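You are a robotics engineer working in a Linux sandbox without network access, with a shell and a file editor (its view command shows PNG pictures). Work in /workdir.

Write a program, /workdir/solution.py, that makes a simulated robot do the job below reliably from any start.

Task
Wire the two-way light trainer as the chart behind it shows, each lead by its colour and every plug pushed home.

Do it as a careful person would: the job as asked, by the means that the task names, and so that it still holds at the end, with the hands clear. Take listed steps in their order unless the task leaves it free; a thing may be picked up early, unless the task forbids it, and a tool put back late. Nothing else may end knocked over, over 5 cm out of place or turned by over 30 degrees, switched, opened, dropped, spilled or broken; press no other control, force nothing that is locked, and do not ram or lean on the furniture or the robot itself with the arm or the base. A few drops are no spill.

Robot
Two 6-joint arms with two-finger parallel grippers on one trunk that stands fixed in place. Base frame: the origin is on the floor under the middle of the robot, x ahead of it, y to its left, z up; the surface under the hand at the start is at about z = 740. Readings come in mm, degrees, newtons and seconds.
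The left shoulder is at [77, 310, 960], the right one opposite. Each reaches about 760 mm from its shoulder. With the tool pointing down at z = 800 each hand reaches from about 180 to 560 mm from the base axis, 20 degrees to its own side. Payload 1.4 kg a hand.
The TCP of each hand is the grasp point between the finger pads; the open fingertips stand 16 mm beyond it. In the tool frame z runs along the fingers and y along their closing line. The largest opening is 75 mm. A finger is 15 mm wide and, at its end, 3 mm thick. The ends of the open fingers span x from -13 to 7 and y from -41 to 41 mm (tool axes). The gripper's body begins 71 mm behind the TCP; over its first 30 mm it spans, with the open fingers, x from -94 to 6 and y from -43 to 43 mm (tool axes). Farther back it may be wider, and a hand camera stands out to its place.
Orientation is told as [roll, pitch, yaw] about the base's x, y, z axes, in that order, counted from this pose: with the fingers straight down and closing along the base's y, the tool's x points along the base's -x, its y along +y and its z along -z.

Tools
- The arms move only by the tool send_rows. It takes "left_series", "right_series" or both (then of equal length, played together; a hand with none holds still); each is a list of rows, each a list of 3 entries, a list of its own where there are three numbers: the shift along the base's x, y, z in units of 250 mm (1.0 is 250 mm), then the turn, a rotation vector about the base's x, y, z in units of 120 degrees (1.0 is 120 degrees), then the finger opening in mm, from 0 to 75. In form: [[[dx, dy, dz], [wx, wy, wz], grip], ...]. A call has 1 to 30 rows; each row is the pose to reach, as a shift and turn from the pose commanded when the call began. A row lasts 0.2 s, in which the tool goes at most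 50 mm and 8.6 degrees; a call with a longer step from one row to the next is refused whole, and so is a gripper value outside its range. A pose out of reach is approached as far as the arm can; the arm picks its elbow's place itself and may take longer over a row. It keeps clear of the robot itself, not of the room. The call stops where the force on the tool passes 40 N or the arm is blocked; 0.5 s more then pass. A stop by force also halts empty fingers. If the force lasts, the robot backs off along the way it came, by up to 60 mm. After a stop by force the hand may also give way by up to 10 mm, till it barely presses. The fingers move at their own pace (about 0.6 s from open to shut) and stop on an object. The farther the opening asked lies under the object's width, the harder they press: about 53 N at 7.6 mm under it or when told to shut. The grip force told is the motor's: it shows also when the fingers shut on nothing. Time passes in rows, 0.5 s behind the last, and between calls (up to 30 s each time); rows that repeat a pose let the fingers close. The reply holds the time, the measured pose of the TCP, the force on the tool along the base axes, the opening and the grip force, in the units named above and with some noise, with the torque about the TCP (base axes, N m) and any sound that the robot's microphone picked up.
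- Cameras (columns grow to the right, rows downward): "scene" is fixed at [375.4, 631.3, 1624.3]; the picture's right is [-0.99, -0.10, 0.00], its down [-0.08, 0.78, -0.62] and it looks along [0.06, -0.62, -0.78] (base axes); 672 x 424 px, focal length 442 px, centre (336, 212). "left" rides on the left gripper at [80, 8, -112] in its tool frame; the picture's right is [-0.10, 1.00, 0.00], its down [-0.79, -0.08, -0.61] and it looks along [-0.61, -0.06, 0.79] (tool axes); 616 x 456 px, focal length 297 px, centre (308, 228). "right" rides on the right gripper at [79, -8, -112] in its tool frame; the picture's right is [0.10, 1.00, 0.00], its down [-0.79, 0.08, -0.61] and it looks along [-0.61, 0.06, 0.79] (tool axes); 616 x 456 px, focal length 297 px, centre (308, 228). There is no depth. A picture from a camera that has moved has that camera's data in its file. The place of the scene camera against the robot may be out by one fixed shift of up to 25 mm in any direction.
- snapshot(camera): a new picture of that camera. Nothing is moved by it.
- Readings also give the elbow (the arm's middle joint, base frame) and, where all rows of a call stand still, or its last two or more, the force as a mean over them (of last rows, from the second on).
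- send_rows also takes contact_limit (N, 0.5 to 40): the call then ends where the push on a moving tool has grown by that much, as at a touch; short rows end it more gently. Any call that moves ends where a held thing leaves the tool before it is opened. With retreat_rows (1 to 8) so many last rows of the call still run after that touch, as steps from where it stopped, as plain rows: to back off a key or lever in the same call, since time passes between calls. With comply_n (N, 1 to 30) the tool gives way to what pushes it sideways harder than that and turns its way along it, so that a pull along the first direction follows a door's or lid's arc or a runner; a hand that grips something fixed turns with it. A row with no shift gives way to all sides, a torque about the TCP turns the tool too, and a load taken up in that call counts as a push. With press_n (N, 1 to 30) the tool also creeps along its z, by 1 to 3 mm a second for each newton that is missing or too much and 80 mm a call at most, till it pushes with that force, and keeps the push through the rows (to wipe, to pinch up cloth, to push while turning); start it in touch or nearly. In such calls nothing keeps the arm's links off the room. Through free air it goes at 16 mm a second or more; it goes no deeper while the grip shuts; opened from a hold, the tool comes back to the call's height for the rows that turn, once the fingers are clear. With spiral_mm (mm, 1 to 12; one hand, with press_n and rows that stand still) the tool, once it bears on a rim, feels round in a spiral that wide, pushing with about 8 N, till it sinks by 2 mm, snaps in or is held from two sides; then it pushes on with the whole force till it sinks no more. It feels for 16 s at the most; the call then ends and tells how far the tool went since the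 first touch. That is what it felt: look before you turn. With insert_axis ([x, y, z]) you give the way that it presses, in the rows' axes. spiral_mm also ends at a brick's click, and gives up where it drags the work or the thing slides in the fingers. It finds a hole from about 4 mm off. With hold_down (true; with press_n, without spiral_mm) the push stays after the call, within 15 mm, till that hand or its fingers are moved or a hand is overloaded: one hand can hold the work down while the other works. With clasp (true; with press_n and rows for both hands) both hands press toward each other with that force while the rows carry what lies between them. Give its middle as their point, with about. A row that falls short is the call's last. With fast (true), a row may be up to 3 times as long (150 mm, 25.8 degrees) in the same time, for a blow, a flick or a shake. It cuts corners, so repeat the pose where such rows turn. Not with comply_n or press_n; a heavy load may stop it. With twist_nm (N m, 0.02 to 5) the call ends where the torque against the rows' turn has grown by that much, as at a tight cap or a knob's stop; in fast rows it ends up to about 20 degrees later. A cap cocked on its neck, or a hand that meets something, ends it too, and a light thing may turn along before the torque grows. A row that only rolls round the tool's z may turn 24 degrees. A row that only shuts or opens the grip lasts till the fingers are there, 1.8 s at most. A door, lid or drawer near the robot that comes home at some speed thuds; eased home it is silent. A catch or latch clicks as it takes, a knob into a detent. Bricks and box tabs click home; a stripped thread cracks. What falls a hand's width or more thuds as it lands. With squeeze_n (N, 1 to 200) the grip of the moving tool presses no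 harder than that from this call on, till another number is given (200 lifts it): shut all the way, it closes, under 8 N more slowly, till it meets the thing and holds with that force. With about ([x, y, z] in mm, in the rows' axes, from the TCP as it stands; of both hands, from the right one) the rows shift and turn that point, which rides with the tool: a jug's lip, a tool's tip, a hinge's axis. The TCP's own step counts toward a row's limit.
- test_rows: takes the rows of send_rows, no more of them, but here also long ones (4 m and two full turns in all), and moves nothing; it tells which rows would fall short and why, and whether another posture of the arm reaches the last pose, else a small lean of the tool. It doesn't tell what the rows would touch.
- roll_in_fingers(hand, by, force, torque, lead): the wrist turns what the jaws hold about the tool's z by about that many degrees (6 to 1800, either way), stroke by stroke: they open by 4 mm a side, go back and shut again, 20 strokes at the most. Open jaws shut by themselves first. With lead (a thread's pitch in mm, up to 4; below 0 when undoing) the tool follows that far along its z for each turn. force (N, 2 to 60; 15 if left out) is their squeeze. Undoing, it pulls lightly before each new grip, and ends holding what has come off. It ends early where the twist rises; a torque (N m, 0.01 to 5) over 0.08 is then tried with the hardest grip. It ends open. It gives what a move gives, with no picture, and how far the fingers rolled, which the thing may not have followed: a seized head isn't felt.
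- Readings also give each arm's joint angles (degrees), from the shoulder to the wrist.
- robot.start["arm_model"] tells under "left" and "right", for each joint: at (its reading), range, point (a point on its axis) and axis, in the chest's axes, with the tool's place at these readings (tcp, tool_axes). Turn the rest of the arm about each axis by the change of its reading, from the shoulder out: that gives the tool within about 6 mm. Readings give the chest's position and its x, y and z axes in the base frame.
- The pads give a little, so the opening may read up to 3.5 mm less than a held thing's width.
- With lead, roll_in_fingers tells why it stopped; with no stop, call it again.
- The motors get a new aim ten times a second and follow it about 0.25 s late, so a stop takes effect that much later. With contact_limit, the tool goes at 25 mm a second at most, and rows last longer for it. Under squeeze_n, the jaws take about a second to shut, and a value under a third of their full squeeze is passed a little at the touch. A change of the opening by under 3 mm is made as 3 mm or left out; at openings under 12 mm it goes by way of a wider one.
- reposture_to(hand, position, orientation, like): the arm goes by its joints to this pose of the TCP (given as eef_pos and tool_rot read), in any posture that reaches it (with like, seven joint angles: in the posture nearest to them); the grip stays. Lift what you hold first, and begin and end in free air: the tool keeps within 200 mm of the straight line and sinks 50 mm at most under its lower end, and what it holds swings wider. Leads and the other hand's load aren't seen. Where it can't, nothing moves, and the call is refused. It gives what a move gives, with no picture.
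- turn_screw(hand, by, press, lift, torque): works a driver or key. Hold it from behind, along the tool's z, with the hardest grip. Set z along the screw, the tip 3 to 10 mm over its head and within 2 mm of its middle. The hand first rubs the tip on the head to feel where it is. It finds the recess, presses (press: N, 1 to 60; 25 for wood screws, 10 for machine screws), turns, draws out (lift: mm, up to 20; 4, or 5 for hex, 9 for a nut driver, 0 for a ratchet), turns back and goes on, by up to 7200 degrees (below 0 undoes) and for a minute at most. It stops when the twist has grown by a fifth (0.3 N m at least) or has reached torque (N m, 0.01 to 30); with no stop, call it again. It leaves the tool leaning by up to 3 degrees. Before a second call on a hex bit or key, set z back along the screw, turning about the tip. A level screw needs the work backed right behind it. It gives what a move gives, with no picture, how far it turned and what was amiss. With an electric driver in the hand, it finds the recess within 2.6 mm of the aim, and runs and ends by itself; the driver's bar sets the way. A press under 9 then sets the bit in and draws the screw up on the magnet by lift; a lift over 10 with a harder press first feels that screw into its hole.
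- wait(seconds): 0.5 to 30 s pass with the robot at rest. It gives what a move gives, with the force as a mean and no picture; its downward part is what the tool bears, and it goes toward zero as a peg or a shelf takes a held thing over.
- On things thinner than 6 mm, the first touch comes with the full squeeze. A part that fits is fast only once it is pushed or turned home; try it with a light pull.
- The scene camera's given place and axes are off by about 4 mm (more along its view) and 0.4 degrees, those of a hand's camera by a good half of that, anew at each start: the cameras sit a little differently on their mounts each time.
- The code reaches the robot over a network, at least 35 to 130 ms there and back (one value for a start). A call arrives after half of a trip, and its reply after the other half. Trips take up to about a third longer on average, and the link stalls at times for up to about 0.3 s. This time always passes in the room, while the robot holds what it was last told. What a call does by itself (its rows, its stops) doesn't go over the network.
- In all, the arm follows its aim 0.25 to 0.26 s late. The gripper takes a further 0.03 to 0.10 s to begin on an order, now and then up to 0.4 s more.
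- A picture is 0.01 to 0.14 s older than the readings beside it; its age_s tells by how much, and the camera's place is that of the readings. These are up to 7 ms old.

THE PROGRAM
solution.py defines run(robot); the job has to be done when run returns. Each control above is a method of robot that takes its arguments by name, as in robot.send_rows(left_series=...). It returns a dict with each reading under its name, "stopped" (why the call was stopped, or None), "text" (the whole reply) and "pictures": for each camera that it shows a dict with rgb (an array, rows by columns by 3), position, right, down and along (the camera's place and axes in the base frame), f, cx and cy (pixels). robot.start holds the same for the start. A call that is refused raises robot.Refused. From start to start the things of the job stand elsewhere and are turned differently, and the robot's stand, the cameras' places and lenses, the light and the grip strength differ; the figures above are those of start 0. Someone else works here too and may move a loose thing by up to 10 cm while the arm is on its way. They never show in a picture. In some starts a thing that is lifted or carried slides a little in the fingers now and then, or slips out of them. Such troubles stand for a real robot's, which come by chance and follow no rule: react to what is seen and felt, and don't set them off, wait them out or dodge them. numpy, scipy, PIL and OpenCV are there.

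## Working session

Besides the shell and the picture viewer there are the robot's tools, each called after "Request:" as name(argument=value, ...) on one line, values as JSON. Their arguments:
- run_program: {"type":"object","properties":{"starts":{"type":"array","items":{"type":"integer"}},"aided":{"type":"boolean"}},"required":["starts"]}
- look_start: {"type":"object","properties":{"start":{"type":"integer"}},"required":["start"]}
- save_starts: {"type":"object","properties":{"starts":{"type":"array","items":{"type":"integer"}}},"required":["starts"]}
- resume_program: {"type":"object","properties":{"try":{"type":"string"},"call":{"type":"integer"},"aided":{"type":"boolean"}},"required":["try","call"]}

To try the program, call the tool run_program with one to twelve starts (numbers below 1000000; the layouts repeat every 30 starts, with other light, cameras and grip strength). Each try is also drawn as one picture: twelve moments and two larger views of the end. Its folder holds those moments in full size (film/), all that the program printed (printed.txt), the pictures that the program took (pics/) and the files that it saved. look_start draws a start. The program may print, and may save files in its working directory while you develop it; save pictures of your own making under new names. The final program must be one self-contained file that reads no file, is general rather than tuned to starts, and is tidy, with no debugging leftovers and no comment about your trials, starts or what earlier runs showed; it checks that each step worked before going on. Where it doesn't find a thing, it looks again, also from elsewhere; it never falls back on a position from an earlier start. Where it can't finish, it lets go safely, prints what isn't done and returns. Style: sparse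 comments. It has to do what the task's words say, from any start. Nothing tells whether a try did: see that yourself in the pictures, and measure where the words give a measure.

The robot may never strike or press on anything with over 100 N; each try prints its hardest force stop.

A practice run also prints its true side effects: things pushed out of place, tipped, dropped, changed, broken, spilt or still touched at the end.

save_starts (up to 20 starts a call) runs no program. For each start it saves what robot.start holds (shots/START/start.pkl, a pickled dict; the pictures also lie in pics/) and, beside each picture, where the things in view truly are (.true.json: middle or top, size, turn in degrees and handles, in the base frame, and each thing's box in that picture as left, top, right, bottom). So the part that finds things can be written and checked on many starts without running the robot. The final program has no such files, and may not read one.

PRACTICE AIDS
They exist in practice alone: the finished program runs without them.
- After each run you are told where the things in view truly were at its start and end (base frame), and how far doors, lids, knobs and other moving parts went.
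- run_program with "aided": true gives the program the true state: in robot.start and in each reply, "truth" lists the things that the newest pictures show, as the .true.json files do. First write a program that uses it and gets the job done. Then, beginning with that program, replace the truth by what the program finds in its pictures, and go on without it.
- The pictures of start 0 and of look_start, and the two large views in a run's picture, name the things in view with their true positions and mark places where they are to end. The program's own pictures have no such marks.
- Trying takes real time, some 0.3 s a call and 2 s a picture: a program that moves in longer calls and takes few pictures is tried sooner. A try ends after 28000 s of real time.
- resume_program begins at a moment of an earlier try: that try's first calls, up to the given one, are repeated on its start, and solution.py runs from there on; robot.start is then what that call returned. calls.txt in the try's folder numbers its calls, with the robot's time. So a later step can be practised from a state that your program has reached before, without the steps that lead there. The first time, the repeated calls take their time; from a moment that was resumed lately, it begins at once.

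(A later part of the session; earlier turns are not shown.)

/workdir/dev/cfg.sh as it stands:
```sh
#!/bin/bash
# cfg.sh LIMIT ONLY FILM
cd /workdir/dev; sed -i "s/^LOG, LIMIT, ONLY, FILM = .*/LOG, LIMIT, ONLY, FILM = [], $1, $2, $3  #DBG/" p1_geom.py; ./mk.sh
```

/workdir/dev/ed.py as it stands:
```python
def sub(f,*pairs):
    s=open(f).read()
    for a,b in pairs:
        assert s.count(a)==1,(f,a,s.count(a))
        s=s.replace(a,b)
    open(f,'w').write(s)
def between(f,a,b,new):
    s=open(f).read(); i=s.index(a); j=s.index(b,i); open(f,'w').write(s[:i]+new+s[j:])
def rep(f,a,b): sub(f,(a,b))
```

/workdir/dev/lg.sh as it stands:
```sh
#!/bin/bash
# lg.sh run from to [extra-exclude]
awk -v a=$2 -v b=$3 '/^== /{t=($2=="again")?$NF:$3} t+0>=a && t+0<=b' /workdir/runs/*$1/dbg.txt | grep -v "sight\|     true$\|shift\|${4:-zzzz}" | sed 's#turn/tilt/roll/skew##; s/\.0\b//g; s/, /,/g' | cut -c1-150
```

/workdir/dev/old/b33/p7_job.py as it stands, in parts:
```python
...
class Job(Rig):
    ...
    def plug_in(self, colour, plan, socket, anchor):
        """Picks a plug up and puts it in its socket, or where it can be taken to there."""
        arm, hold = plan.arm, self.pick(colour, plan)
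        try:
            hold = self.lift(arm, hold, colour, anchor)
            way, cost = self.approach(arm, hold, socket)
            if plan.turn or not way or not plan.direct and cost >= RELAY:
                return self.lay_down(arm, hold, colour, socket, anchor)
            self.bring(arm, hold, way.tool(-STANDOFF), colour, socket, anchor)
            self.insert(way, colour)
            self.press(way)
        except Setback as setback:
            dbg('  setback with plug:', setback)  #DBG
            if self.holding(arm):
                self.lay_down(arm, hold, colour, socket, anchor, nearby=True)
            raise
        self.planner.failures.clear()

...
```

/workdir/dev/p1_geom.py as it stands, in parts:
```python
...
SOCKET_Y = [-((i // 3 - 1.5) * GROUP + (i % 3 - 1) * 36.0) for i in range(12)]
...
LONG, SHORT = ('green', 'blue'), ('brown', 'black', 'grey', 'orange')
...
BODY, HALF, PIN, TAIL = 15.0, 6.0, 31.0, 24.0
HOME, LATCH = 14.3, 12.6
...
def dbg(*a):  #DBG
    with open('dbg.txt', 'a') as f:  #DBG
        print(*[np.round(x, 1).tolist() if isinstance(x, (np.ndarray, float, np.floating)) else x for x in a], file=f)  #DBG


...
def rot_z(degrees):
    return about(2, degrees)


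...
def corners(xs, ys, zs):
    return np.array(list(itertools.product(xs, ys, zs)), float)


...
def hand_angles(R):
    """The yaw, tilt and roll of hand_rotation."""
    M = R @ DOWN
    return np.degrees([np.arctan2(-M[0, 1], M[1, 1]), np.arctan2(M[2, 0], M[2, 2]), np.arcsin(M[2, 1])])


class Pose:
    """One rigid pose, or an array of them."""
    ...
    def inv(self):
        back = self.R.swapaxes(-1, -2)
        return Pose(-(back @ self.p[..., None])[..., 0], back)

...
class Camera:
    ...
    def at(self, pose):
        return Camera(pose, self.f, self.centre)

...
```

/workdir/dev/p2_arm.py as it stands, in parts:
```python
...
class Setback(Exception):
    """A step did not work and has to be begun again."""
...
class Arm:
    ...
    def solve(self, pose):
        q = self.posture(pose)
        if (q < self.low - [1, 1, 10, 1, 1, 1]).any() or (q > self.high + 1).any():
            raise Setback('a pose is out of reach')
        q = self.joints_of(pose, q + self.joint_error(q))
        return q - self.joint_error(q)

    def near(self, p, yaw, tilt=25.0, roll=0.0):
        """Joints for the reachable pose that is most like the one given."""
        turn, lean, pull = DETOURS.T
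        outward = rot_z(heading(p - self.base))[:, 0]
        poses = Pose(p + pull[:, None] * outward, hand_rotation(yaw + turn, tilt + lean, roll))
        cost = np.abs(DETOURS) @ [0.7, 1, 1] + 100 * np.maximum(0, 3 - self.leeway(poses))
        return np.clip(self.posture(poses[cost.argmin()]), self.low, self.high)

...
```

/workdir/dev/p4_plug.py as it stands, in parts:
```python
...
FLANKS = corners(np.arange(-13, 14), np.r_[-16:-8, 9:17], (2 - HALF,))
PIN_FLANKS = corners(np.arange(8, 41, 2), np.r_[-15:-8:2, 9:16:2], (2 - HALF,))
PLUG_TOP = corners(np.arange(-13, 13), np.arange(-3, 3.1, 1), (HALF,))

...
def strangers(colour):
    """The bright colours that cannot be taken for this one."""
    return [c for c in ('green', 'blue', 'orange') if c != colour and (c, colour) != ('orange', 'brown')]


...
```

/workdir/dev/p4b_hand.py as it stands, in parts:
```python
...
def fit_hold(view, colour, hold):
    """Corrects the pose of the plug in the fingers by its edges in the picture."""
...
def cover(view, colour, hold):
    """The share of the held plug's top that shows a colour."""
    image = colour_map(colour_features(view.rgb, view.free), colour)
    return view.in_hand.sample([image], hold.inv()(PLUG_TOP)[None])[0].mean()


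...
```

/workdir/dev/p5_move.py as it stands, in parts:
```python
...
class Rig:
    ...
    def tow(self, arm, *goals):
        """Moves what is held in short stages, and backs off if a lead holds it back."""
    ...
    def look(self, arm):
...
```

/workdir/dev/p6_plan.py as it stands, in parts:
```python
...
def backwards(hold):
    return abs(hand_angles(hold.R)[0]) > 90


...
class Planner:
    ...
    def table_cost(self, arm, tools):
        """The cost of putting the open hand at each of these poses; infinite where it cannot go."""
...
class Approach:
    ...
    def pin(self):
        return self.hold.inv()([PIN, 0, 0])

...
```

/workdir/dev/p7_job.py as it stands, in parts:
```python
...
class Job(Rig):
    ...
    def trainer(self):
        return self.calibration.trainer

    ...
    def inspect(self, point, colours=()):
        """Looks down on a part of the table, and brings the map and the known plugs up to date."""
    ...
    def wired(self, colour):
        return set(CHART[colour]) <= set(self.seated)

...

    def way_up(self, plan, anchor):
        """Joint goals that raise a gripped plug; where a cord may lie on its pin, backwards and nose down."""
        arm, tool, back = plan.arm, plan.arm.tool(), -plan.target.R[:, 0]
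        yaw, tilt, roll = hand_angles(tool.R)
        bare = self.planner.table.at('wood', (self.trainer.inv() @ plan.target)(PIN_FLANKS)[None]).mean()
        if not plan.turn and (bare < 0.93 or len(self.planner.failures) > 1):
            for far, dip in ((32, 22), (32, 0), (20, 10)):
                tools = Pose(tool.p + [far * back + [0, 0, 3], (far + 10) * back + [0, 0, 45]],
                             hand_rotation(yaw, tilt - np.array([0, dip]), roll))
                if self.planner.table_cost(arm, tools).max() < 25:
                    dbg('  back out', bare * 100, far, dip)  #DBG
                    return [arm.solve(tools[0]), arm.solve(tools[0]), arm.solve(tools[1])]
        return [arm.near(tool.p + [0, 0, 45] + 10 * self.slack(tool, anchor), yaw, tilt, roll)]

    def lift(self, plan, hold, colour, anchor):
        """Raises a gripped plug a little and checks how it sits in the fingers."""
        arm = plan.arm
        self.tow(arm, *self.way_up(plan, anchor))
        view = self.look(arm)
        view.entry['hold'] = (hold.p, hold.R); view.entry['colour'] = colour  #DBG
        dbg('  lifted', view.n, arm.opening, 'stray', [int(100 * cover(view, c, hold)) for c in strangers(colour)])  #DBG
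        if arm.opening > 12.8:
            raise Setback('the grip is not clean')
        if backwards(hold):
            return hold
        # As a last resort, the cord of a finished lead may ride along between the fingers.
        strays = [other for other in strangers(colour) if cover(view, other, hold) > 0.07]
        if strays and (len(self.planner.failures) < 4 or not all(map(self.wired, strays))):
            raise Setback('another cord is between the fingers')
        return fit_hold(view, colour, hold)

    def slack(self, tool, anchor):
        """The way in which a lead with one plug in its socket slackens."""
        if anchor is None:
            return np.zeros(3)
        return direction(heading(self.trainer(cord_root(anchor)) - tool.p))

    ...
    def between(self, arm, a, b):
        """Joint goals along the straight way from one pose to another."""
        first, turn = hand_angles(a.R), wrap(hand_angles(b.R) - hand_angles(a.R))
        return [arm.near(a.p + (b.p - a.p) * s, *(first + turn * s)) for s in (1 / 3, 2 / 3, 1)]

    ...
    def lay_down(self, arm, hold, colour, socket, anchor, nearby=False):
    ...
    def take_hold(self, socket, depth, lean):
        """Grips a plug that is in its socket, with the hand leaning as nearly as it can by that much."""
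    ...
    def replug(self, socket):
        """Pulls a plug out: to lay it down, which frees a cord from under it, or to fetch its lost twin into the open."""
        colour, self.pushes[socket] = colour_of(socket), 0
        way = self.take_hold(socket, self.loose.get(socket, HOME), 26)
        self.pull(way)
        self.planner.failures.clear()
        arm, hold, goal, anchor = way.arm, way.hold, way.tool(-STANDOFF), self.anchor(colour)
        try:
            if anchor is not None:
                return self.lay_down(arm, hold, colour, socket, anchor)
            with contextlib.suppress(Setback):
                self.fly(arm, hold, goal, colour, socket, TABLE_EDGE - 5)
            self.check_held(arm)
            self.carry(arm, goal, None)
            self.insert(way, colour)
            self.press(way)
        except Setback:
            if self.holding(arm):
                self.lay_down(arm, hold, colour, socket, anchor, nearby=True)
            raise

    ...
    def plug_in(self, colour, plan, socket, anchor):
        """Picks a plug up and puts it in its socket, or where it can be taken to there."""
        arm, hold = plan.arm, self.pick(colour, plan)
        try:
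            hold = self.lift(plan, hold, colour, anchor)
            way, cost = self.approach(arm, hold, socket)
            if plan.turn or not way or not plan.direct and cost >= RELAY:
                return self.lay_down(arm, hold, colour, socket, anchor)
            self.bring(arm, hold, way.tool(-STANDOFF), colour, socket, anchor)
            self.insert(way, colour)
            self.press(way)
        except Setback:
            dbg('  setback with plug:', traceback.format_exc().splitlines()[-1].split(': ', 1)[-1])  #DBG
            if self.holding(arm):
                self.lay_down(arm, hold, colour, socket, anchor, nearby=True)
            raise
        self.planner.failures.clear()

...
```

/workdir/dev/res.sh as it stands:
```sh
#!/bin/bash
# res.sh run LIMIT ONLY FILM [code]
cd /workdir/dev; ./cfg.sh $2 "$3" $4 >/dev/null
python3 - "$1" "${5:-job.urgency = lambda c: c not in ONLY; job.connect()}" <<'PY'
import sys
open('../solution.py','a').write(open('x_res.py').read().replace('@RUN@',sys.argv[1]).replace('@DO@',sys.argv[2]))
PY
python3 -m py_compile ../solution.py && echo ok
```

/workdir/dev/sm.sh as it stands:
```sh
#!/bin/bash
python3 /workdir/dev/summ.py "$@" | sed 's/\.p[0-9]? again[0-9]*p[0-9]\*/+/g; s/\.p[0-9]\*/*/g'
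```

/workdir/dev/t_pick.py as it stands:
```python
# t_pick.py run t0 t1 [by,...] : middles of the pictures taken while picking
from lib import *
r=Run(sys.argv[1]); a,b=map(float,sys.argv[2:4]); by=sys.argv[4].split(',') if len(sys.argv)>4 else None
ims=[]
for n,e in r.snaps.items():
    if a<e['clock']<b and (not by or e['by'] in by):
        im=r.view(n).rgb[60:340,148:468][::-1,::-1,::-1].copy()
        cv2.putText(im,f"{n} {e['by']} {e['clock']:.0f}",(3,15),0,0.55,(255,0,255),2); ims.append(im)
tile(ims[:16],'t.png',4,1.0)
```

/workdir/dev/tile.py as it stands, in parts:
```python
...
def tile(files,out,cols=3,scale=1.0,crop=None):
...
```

View /workdir/dev/t.png

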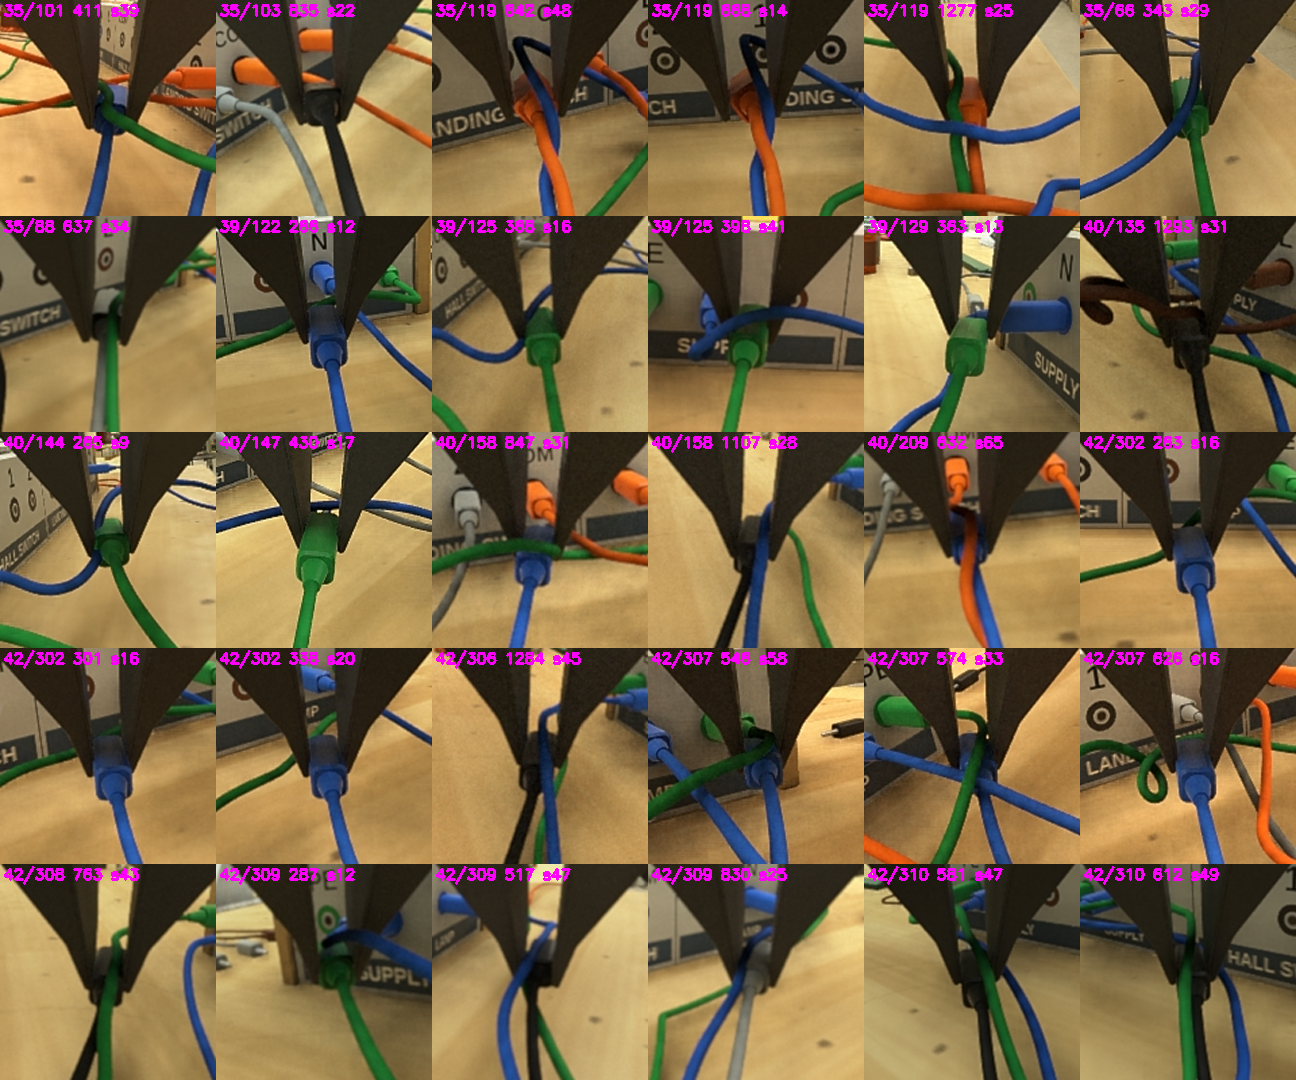

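```bash
cd /workdir/dev && python3 - <<'E'
from ed import rep, between
rep('p4_plug.py',"PIN_FLANKS = corners(np.arange(8, 41, 2), np.r_[-15:-8:2, 9:16:2], (2 - HALF,))\n","")
f='p7_job.py'
between(f,"    def way_up(self","    def slack(self",'''    def shed(self, arm, side):
        """Swings the held plug's nose aside and down, so that a cord slips off its pin."""
        swung = arm.tool() @ Pose(np.tile([0, 0, -25], (4, 1)), rot_z(side * np.array([105, 85, 65, 45])))
        free = np.flatnonzero(self.planner.table_cost(arm, swung) < 25)
        dbg('  shed', side, free)  #DBG
        if free.size:
            self.tow(arm, arm.solve(swung[free[0]]), arm.cmd)

    def lift(self, arm, hold, colour, anchor):
        """Raises a gripped plug a little and checks how it sits in the fingers."""
        tool = arm.tool()
        self.tow(arm, arm.near(tool.p + [0, 0, 45] + 10 * self.slack(tool, anchor), *hand_angles(tool.R)))
        if arm.opening > 12.8:
            dbg('  lifted', self.look(arm).n, arm.opening, 'stray', [0])  #DBG
            raise Setback('the grip is not clean')
        if backwards(hold):
            return hold
        for side in (1, -1, None):
            view = self.look(arm)
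            covers = {other: cover(view, other, hold) for other in strangers(colour)}
            view.entry['hold'] = (hold.p, hold.R); view.entry['colour'] = colour  #DBG
            dbg('  lifted', view.n, arm.opening, 'stray', [int(100 * c) for c in covers.values()])  #DBG
            if side is None or not 0.07 < max(covers.values()) < 0.25:
                break
            self.shed(arm, side)
        # As a last resort, the cord of a finished lead may ride along between the fingers.
        strays = [other for other in covers if covers[other] > 0.07]
        if strays and (len(self.planner.failures) < 4 or not all(map(self.wired, strays))):
            raise Setback('another cord is between the fingers')
        return fit_hold(view, colour, hold)

''')
rep(f,"hold = self.lift(plan, hold, colour, anchor)","hold = self.lift(arm, hold, colour, anchor)")
E
./res.sh 042_start302 340 "('blue',)" False
```

```text
ok
```

Request:
resume_program(try="042_start302", call=172)

```text
start 302: the program ran to its end; ended at 342 s after 43 calls; force stops 0; side effects: tw blue lead a is still touched; picture: runs/044_start302/film.png
truly, at the start (base frame, mm): brown patch lead middle [714.0, 418.0, 743.0]; brown plug middle [721.0, 313.0, 746.0], turned 171.0 degrees; brown plug middle [676.0, 320.0, 746.0], turned 171.0 degrees; black patch lead middle [665.0, -444.0, 743.0]; black plug middle [659.0, -338.0, 746.0], turned -9.0 degrees; black plug middle [704.0, -346.0, 746.0], turned -9.0 degrees; grey patch lead middle [457.0, 354.0, 743.0]; grey plug middle [499.0, 257.0, 746.0], turned -169.0 degrees; grey plug middle [454.0, 248.0, 746.0], turned -169.0 degrees; orange patch lead middle [536.0, -492.0, 743.0]; orange plug middle [489.0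, -397.0, 746.0], turned 14.0 degrees; orange plug middle [533.0, -386.0, 746.0], turned 14.0 degrees; blue patch lead middle [425.0, -364.0, 742.0]; blue plug middle [369.0, -220.0, 746.0], turned 13.0 degrees; blue plug middle [414.0, -210.0, 746.0], turned 13.0 degrees; green patch lead middle [364.0, 319.0, 742.0]
truly, at the end (base frame, mm): brown patch lead middle [714.0, 418.0, 743.0]; brown plug middle [721.0, 313.0, 746.0], turned 171.0 degrees; brown plug middle [676.0, 320.0, 746.0], turned 171.0 degrees; black patch lead middle [665.0, -444.0, 743.0]; black plug middle [659.0, -338.0, 746.0], turned -9.0 degrees; black plug middle [704.0, -346.0, 746.0], turned -9.0 degrees; grey patch lead middle [457.0, 354.0, 743.0]; grey plug middle [499.0, 257.0, 746.0], turned -169.0 degrees; grey plug middle [454.0, 248.0, 746.0], turned -169.0 degrees; orange patch lead middle [536.0, -492.0, 743.0]; orange plug middle [489.0, -397.0, 746.0], turned 14.0 degrees; orange plug middle [533.0, -386.0, 746.0], turned 14.0 degrees; blue patch lead middle [404.0, -23.0, 758.0]; blue plug middle [509.0, 169.0, 781.0], turned -90.0 degrees; blue plug middle [513.0, -209.0, 780.0], turned -90.0 degrees; green patch lead middle [410.0, -17.0, 756.0]
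^^^^^^^^^^^^^^^^^
  File "solution.py", line 1864, in plug_in
    self.press(way)
    ~~~~~~~~~~^^^^^
  File "solution.py", line 1760, in press
    arm, depth = way.arm, self.shove(way)
                          ~~~~~~~~~~^^^^^
  File "solution.py", line 1747, in shove
    stopped = rock(force, torque)
  File "solution.py", line 1741, in rock
    stopped = self.drive(arm, [way.push(min(force, most), twist) for twist in torque * WIGGLE], step=25)
  File "solution.py", line 937, in drive
    return self.play(arm, route(arm, [arm.cmd, *goals], **manner) + route(arm, [goals[-1], *(goals[-1] + d for d in then)]))
           ~~~~~~~~~^^^^^^^^^^^^^^^^^^^^^^^^^^^^^^^^^^^^^^^^^^^^^^^^^^^^^^^^^^^^^^^^^^^^^^^^^^^^^^^^^^^^^^^^^^^^^^^^^^^^^^^^
  File "solution.py", line 932, in play
    if reply['clock'] > LIMIT: raise TimeoutError  #DBG
                               ^^^^^^^^^^^^^^^^^^
TimeoutError
```

```bash
cd /workdir/dev && ./lg.sh 044_start302 0 2000 "crept" | head -30; python3 t_pick.py 044_start302 0 350
```

```text
== blue 277.1 [0,10,11]
  scan 1 blue 0.71/0.01@[-84,-120,-23]
 plan blue 1 left 0.4 0.4 0 [-83.6,-119.9] -23.4  0 34 0 0 True
  scan 2 blue 0.79/0.00@[-79,-122,-24]
  touch [0.1,-0.9,1.6] gap 1.6 F [-2.4,2.8,6.3]
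  grip 11
  lifted 3 11 stray [13,0]
  shed 1 [0,1,2,3]
  lifted 4 11 stray [0,0]
   hold [-2.4,-0.9,-0.2] 94
   hold [-0.8,-0,-1] 93
  seen [-15.9,-2.7,4.4] []
   met (0,0.8) [7.7,0.5,-0.3] F [-2.3,-0,0.3]
   tried [16.3,1.9,1.3] F [-9.9,0,-0]
   push 17 [19.8,2.9,2.2] F [-17.4,0.2,0.9] 0.3 False
   push 22 [20.9,3.7,2.5] F [-23,1.5,0.9] 0.5 False
```

View /workdir/dev/t.png

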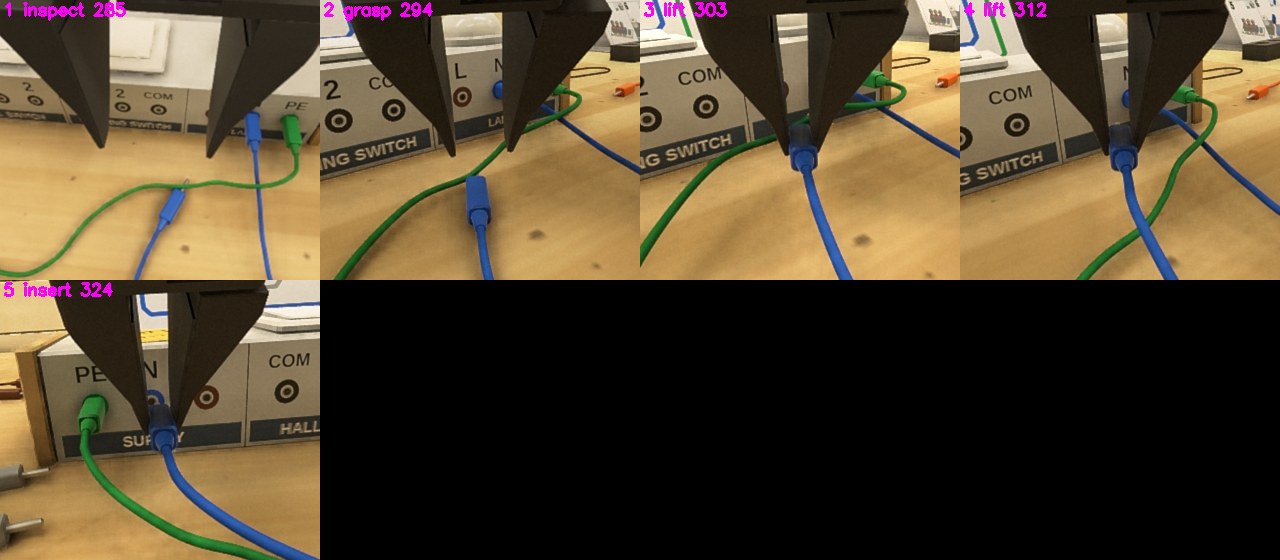

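```bash
cd /workdir/dev && python3 - <<'E'
from ed import rep, between
f='p7_job.py'
rep(f,'''        for side in (1, -1, None):
            view = self.look(arm)
''','''        pin = (self.trainer.inv() @ plan.target)(corners(np.arange(12, 32), (-2, 0, 2), (0,)))
        if any(self.wired(other) and self.planner.table.at(other, pin[None]).max() > 0.6 for other in LONG):
            self.shed(arm, 1)
        for side in (-1, 1, None):
            view = self.look(arm)
''')
rep(f,'''    def lift(self, arm, hold, colour, anchor):
        """Raises a gripped plug a little and checks how it sits in the fingers."""
        tool = arm.tool()
''','''    def lift(self, plan, hold, colour, anchor):
        """Raises a gripped plug a little and checks how it sits in the fingers."""
        arm, tool = plan.arm, plan.arm.tool()
''')
rep(f,"hold = self.lift(arm, hold, colour, anchor)","hold = self.lift(plan, hold, colour, anchor)")
rep(f,'''            if anchor is not None:
                return self.lay_down(arm, hold, colour, socket, anchor)
''','''            if anchor is not None:
                self.shed(arm, 1)
                return self.lay_down(arm, hold, colour, socket, anchor)
''')
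E
./res.sh 042_start302 1900 "('blue','brown')" False "[job.inspect(z) for z in job.trainer(ZONES[1:4])]; job.review(0); job.pushes[1]=2; job.firm_up(); job.connect(); job.review(0)"
```

```text
ok
```

Request:
resume_program(try="042_start302", call=739)

```text
start 302: the program ran to its end; ended at 1454 s after 182 calls; force stops 0; side effects: none; picture: runs/045_start302/film.png
truly, at the start (base frame, mm): brown patch lead middle [714.0, 418.0, 743.0]; brown plug middle [721.0, 313.0, 746.0], turned 171.0 degrees; brown plug middle [676.0, 320.0, 746.0], turned 171.0 degrees; black patch lead middle [665.0, -444.0, 743.0]; black plug middle [659.0, -338.0, 746.0], turned -9.0 degrees; black plug middle [704.0, -346.0, 746.0], turned -9.0 degrees; grey patch lead middle [457.0, 354.0, 743.0]; grey plug middle [499.0, 257.0, 746.0], turned -169.0 degrees; grey plug middle [454.0, 248.0, 746.0], turned -169.0 degrees; orange patch lead middle [536.0, -492.0, 743.0]; orange plug middle [489.0, -397.0, 746.0], turned 14.0 degrees; orange plug middle [533.0, -386.0, 746.0], turned 14.0 degrees; blue patch lead middle [425.0, -364.0, 742.0]; blue plug middle [369.0, -220.0, 746.0], turned 13.0 degrees; blue plug middle [414.0, -210.0, 746.0], turned 13.0 degrees; green patch lead middle [364.0, 319.0, 742.0]
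truly, at the end (base frame, mm): brown patch lead middle [403.0, 130.0, 761.0]; brown plug middle [513.0, 133.0, 780.0], turned -90.0 degrees; brown plug middle [473.0, 48.0, 750.0], turned -47.0 degrees; black patch lead middle [412.0, 0.0, 761.0]; black plug middle [513.0, 43.0, 780.0], turned -90.0 degrees; black plug middle [509.0, -47.0, 780.0], turned -90.0 degrees; grey patch lead middle [411.0, -39.0, 762.0]; grey plug middle [508.0, 7.0, 780.0], turned -90.0 degrees; grey plug middle [513.0, -83.0, 780.0], turned -90.0 degrees; orange patch lead middle [416.0, -148.0, 767.0]; orange plug middle [513.0, -173.0, 780.0], turned -110.0 degrees; orange plug middle [513.0, -119.0, 780.0], turned -90.0 degrees; blue patch lead middle [409.0, -25.0, 760.0]; blue plug middle [513.0, 169.0, 780.0], turned -90.0 degrees; blue plug middle [513.0, -209.0, 780.0], turned -90.0 degrees; green patch lead middle [468.0, -6.0, 758.0]
```

```bash
cd /workdir/dev && ./sm.sh 045; grep "shed\|gap [012]\|BUG" ../runs/045*/dbg.txt | grep -v touch; python3 t_pick.py 045_start302 0 3500 review,lift,insert,inspect
```

```text
start302:  g1=2.9 g2=1.8 again1R again2R~!HELD |bro 1271s2l!STAND 1285s2ltT 1308s2l+ |blu 1379s1l+
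  gap 0 0.2
  gap 1 2.9
  gap 2 1.8
  shed 1 [0, 1, 2, 3]
  shed 1 [0, 1, 2, 3]
  gap 0 0.1
  gap 1 -0.2
  gap 2 0.1
```

View /workdir/dev/t.png

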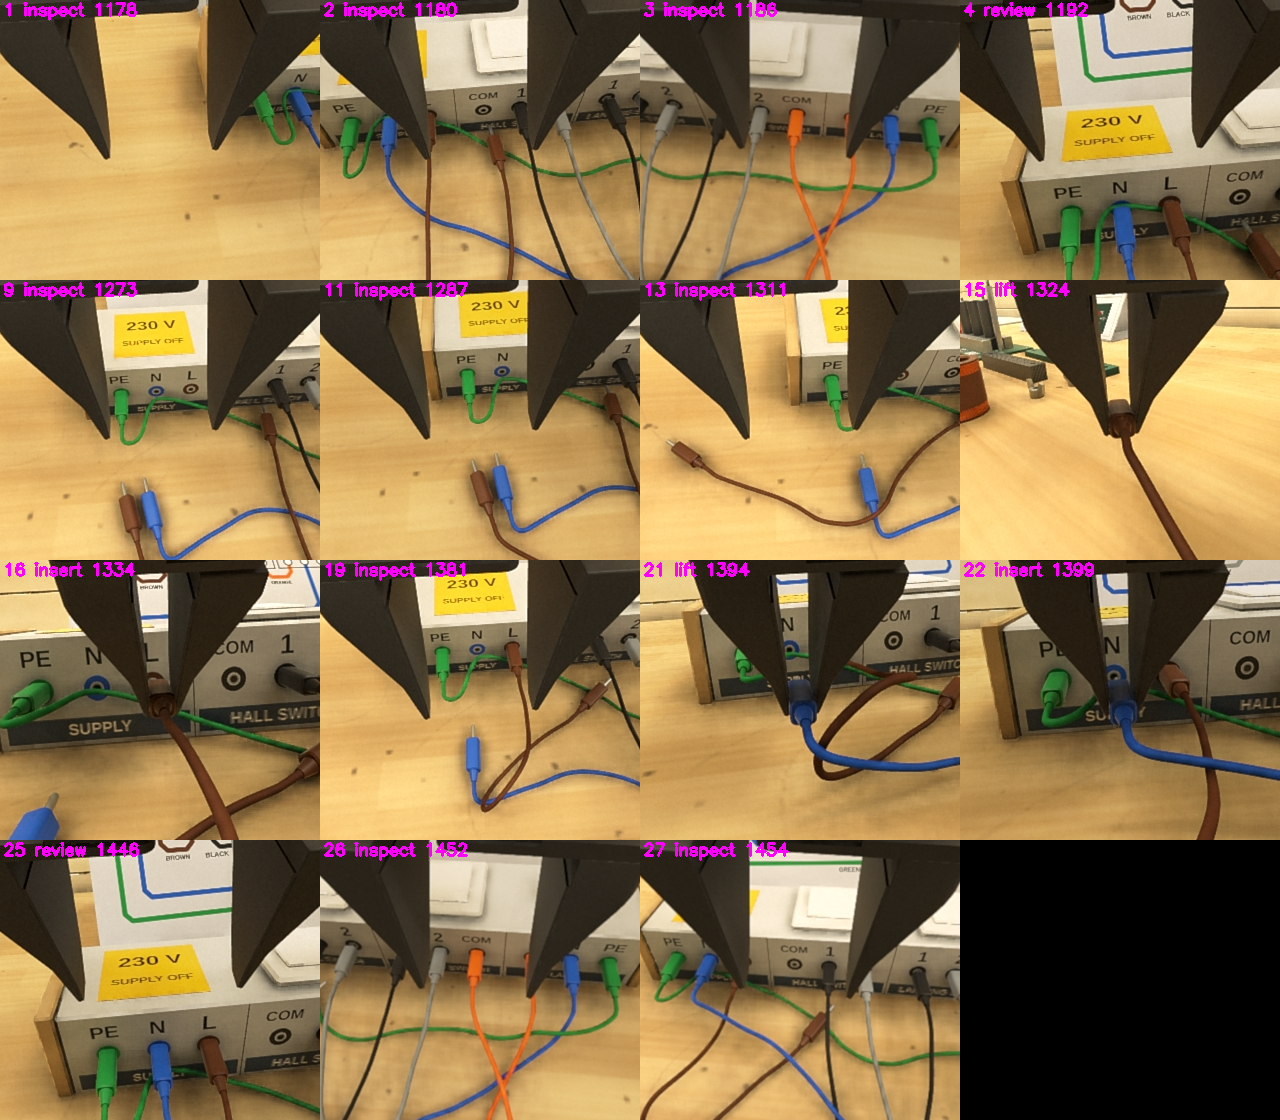

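```bash
cd /workdir/dev && python3 - <<'E'
from ed import rep, between
f='p7_job.py'
rep(f,'''        way = self.take_hold(socket, self.loose.get(socket, HOME), 26)
''','''        self.inspect(self.trainer([-90, SOCKET_Y[socket], 0]))
        way = self.take_hold(socket, self.loose.get(socket, HOME), 26)
''')
E
./cfg.sh 3000 "()" False
```

```text
2024 ../solution.py
```

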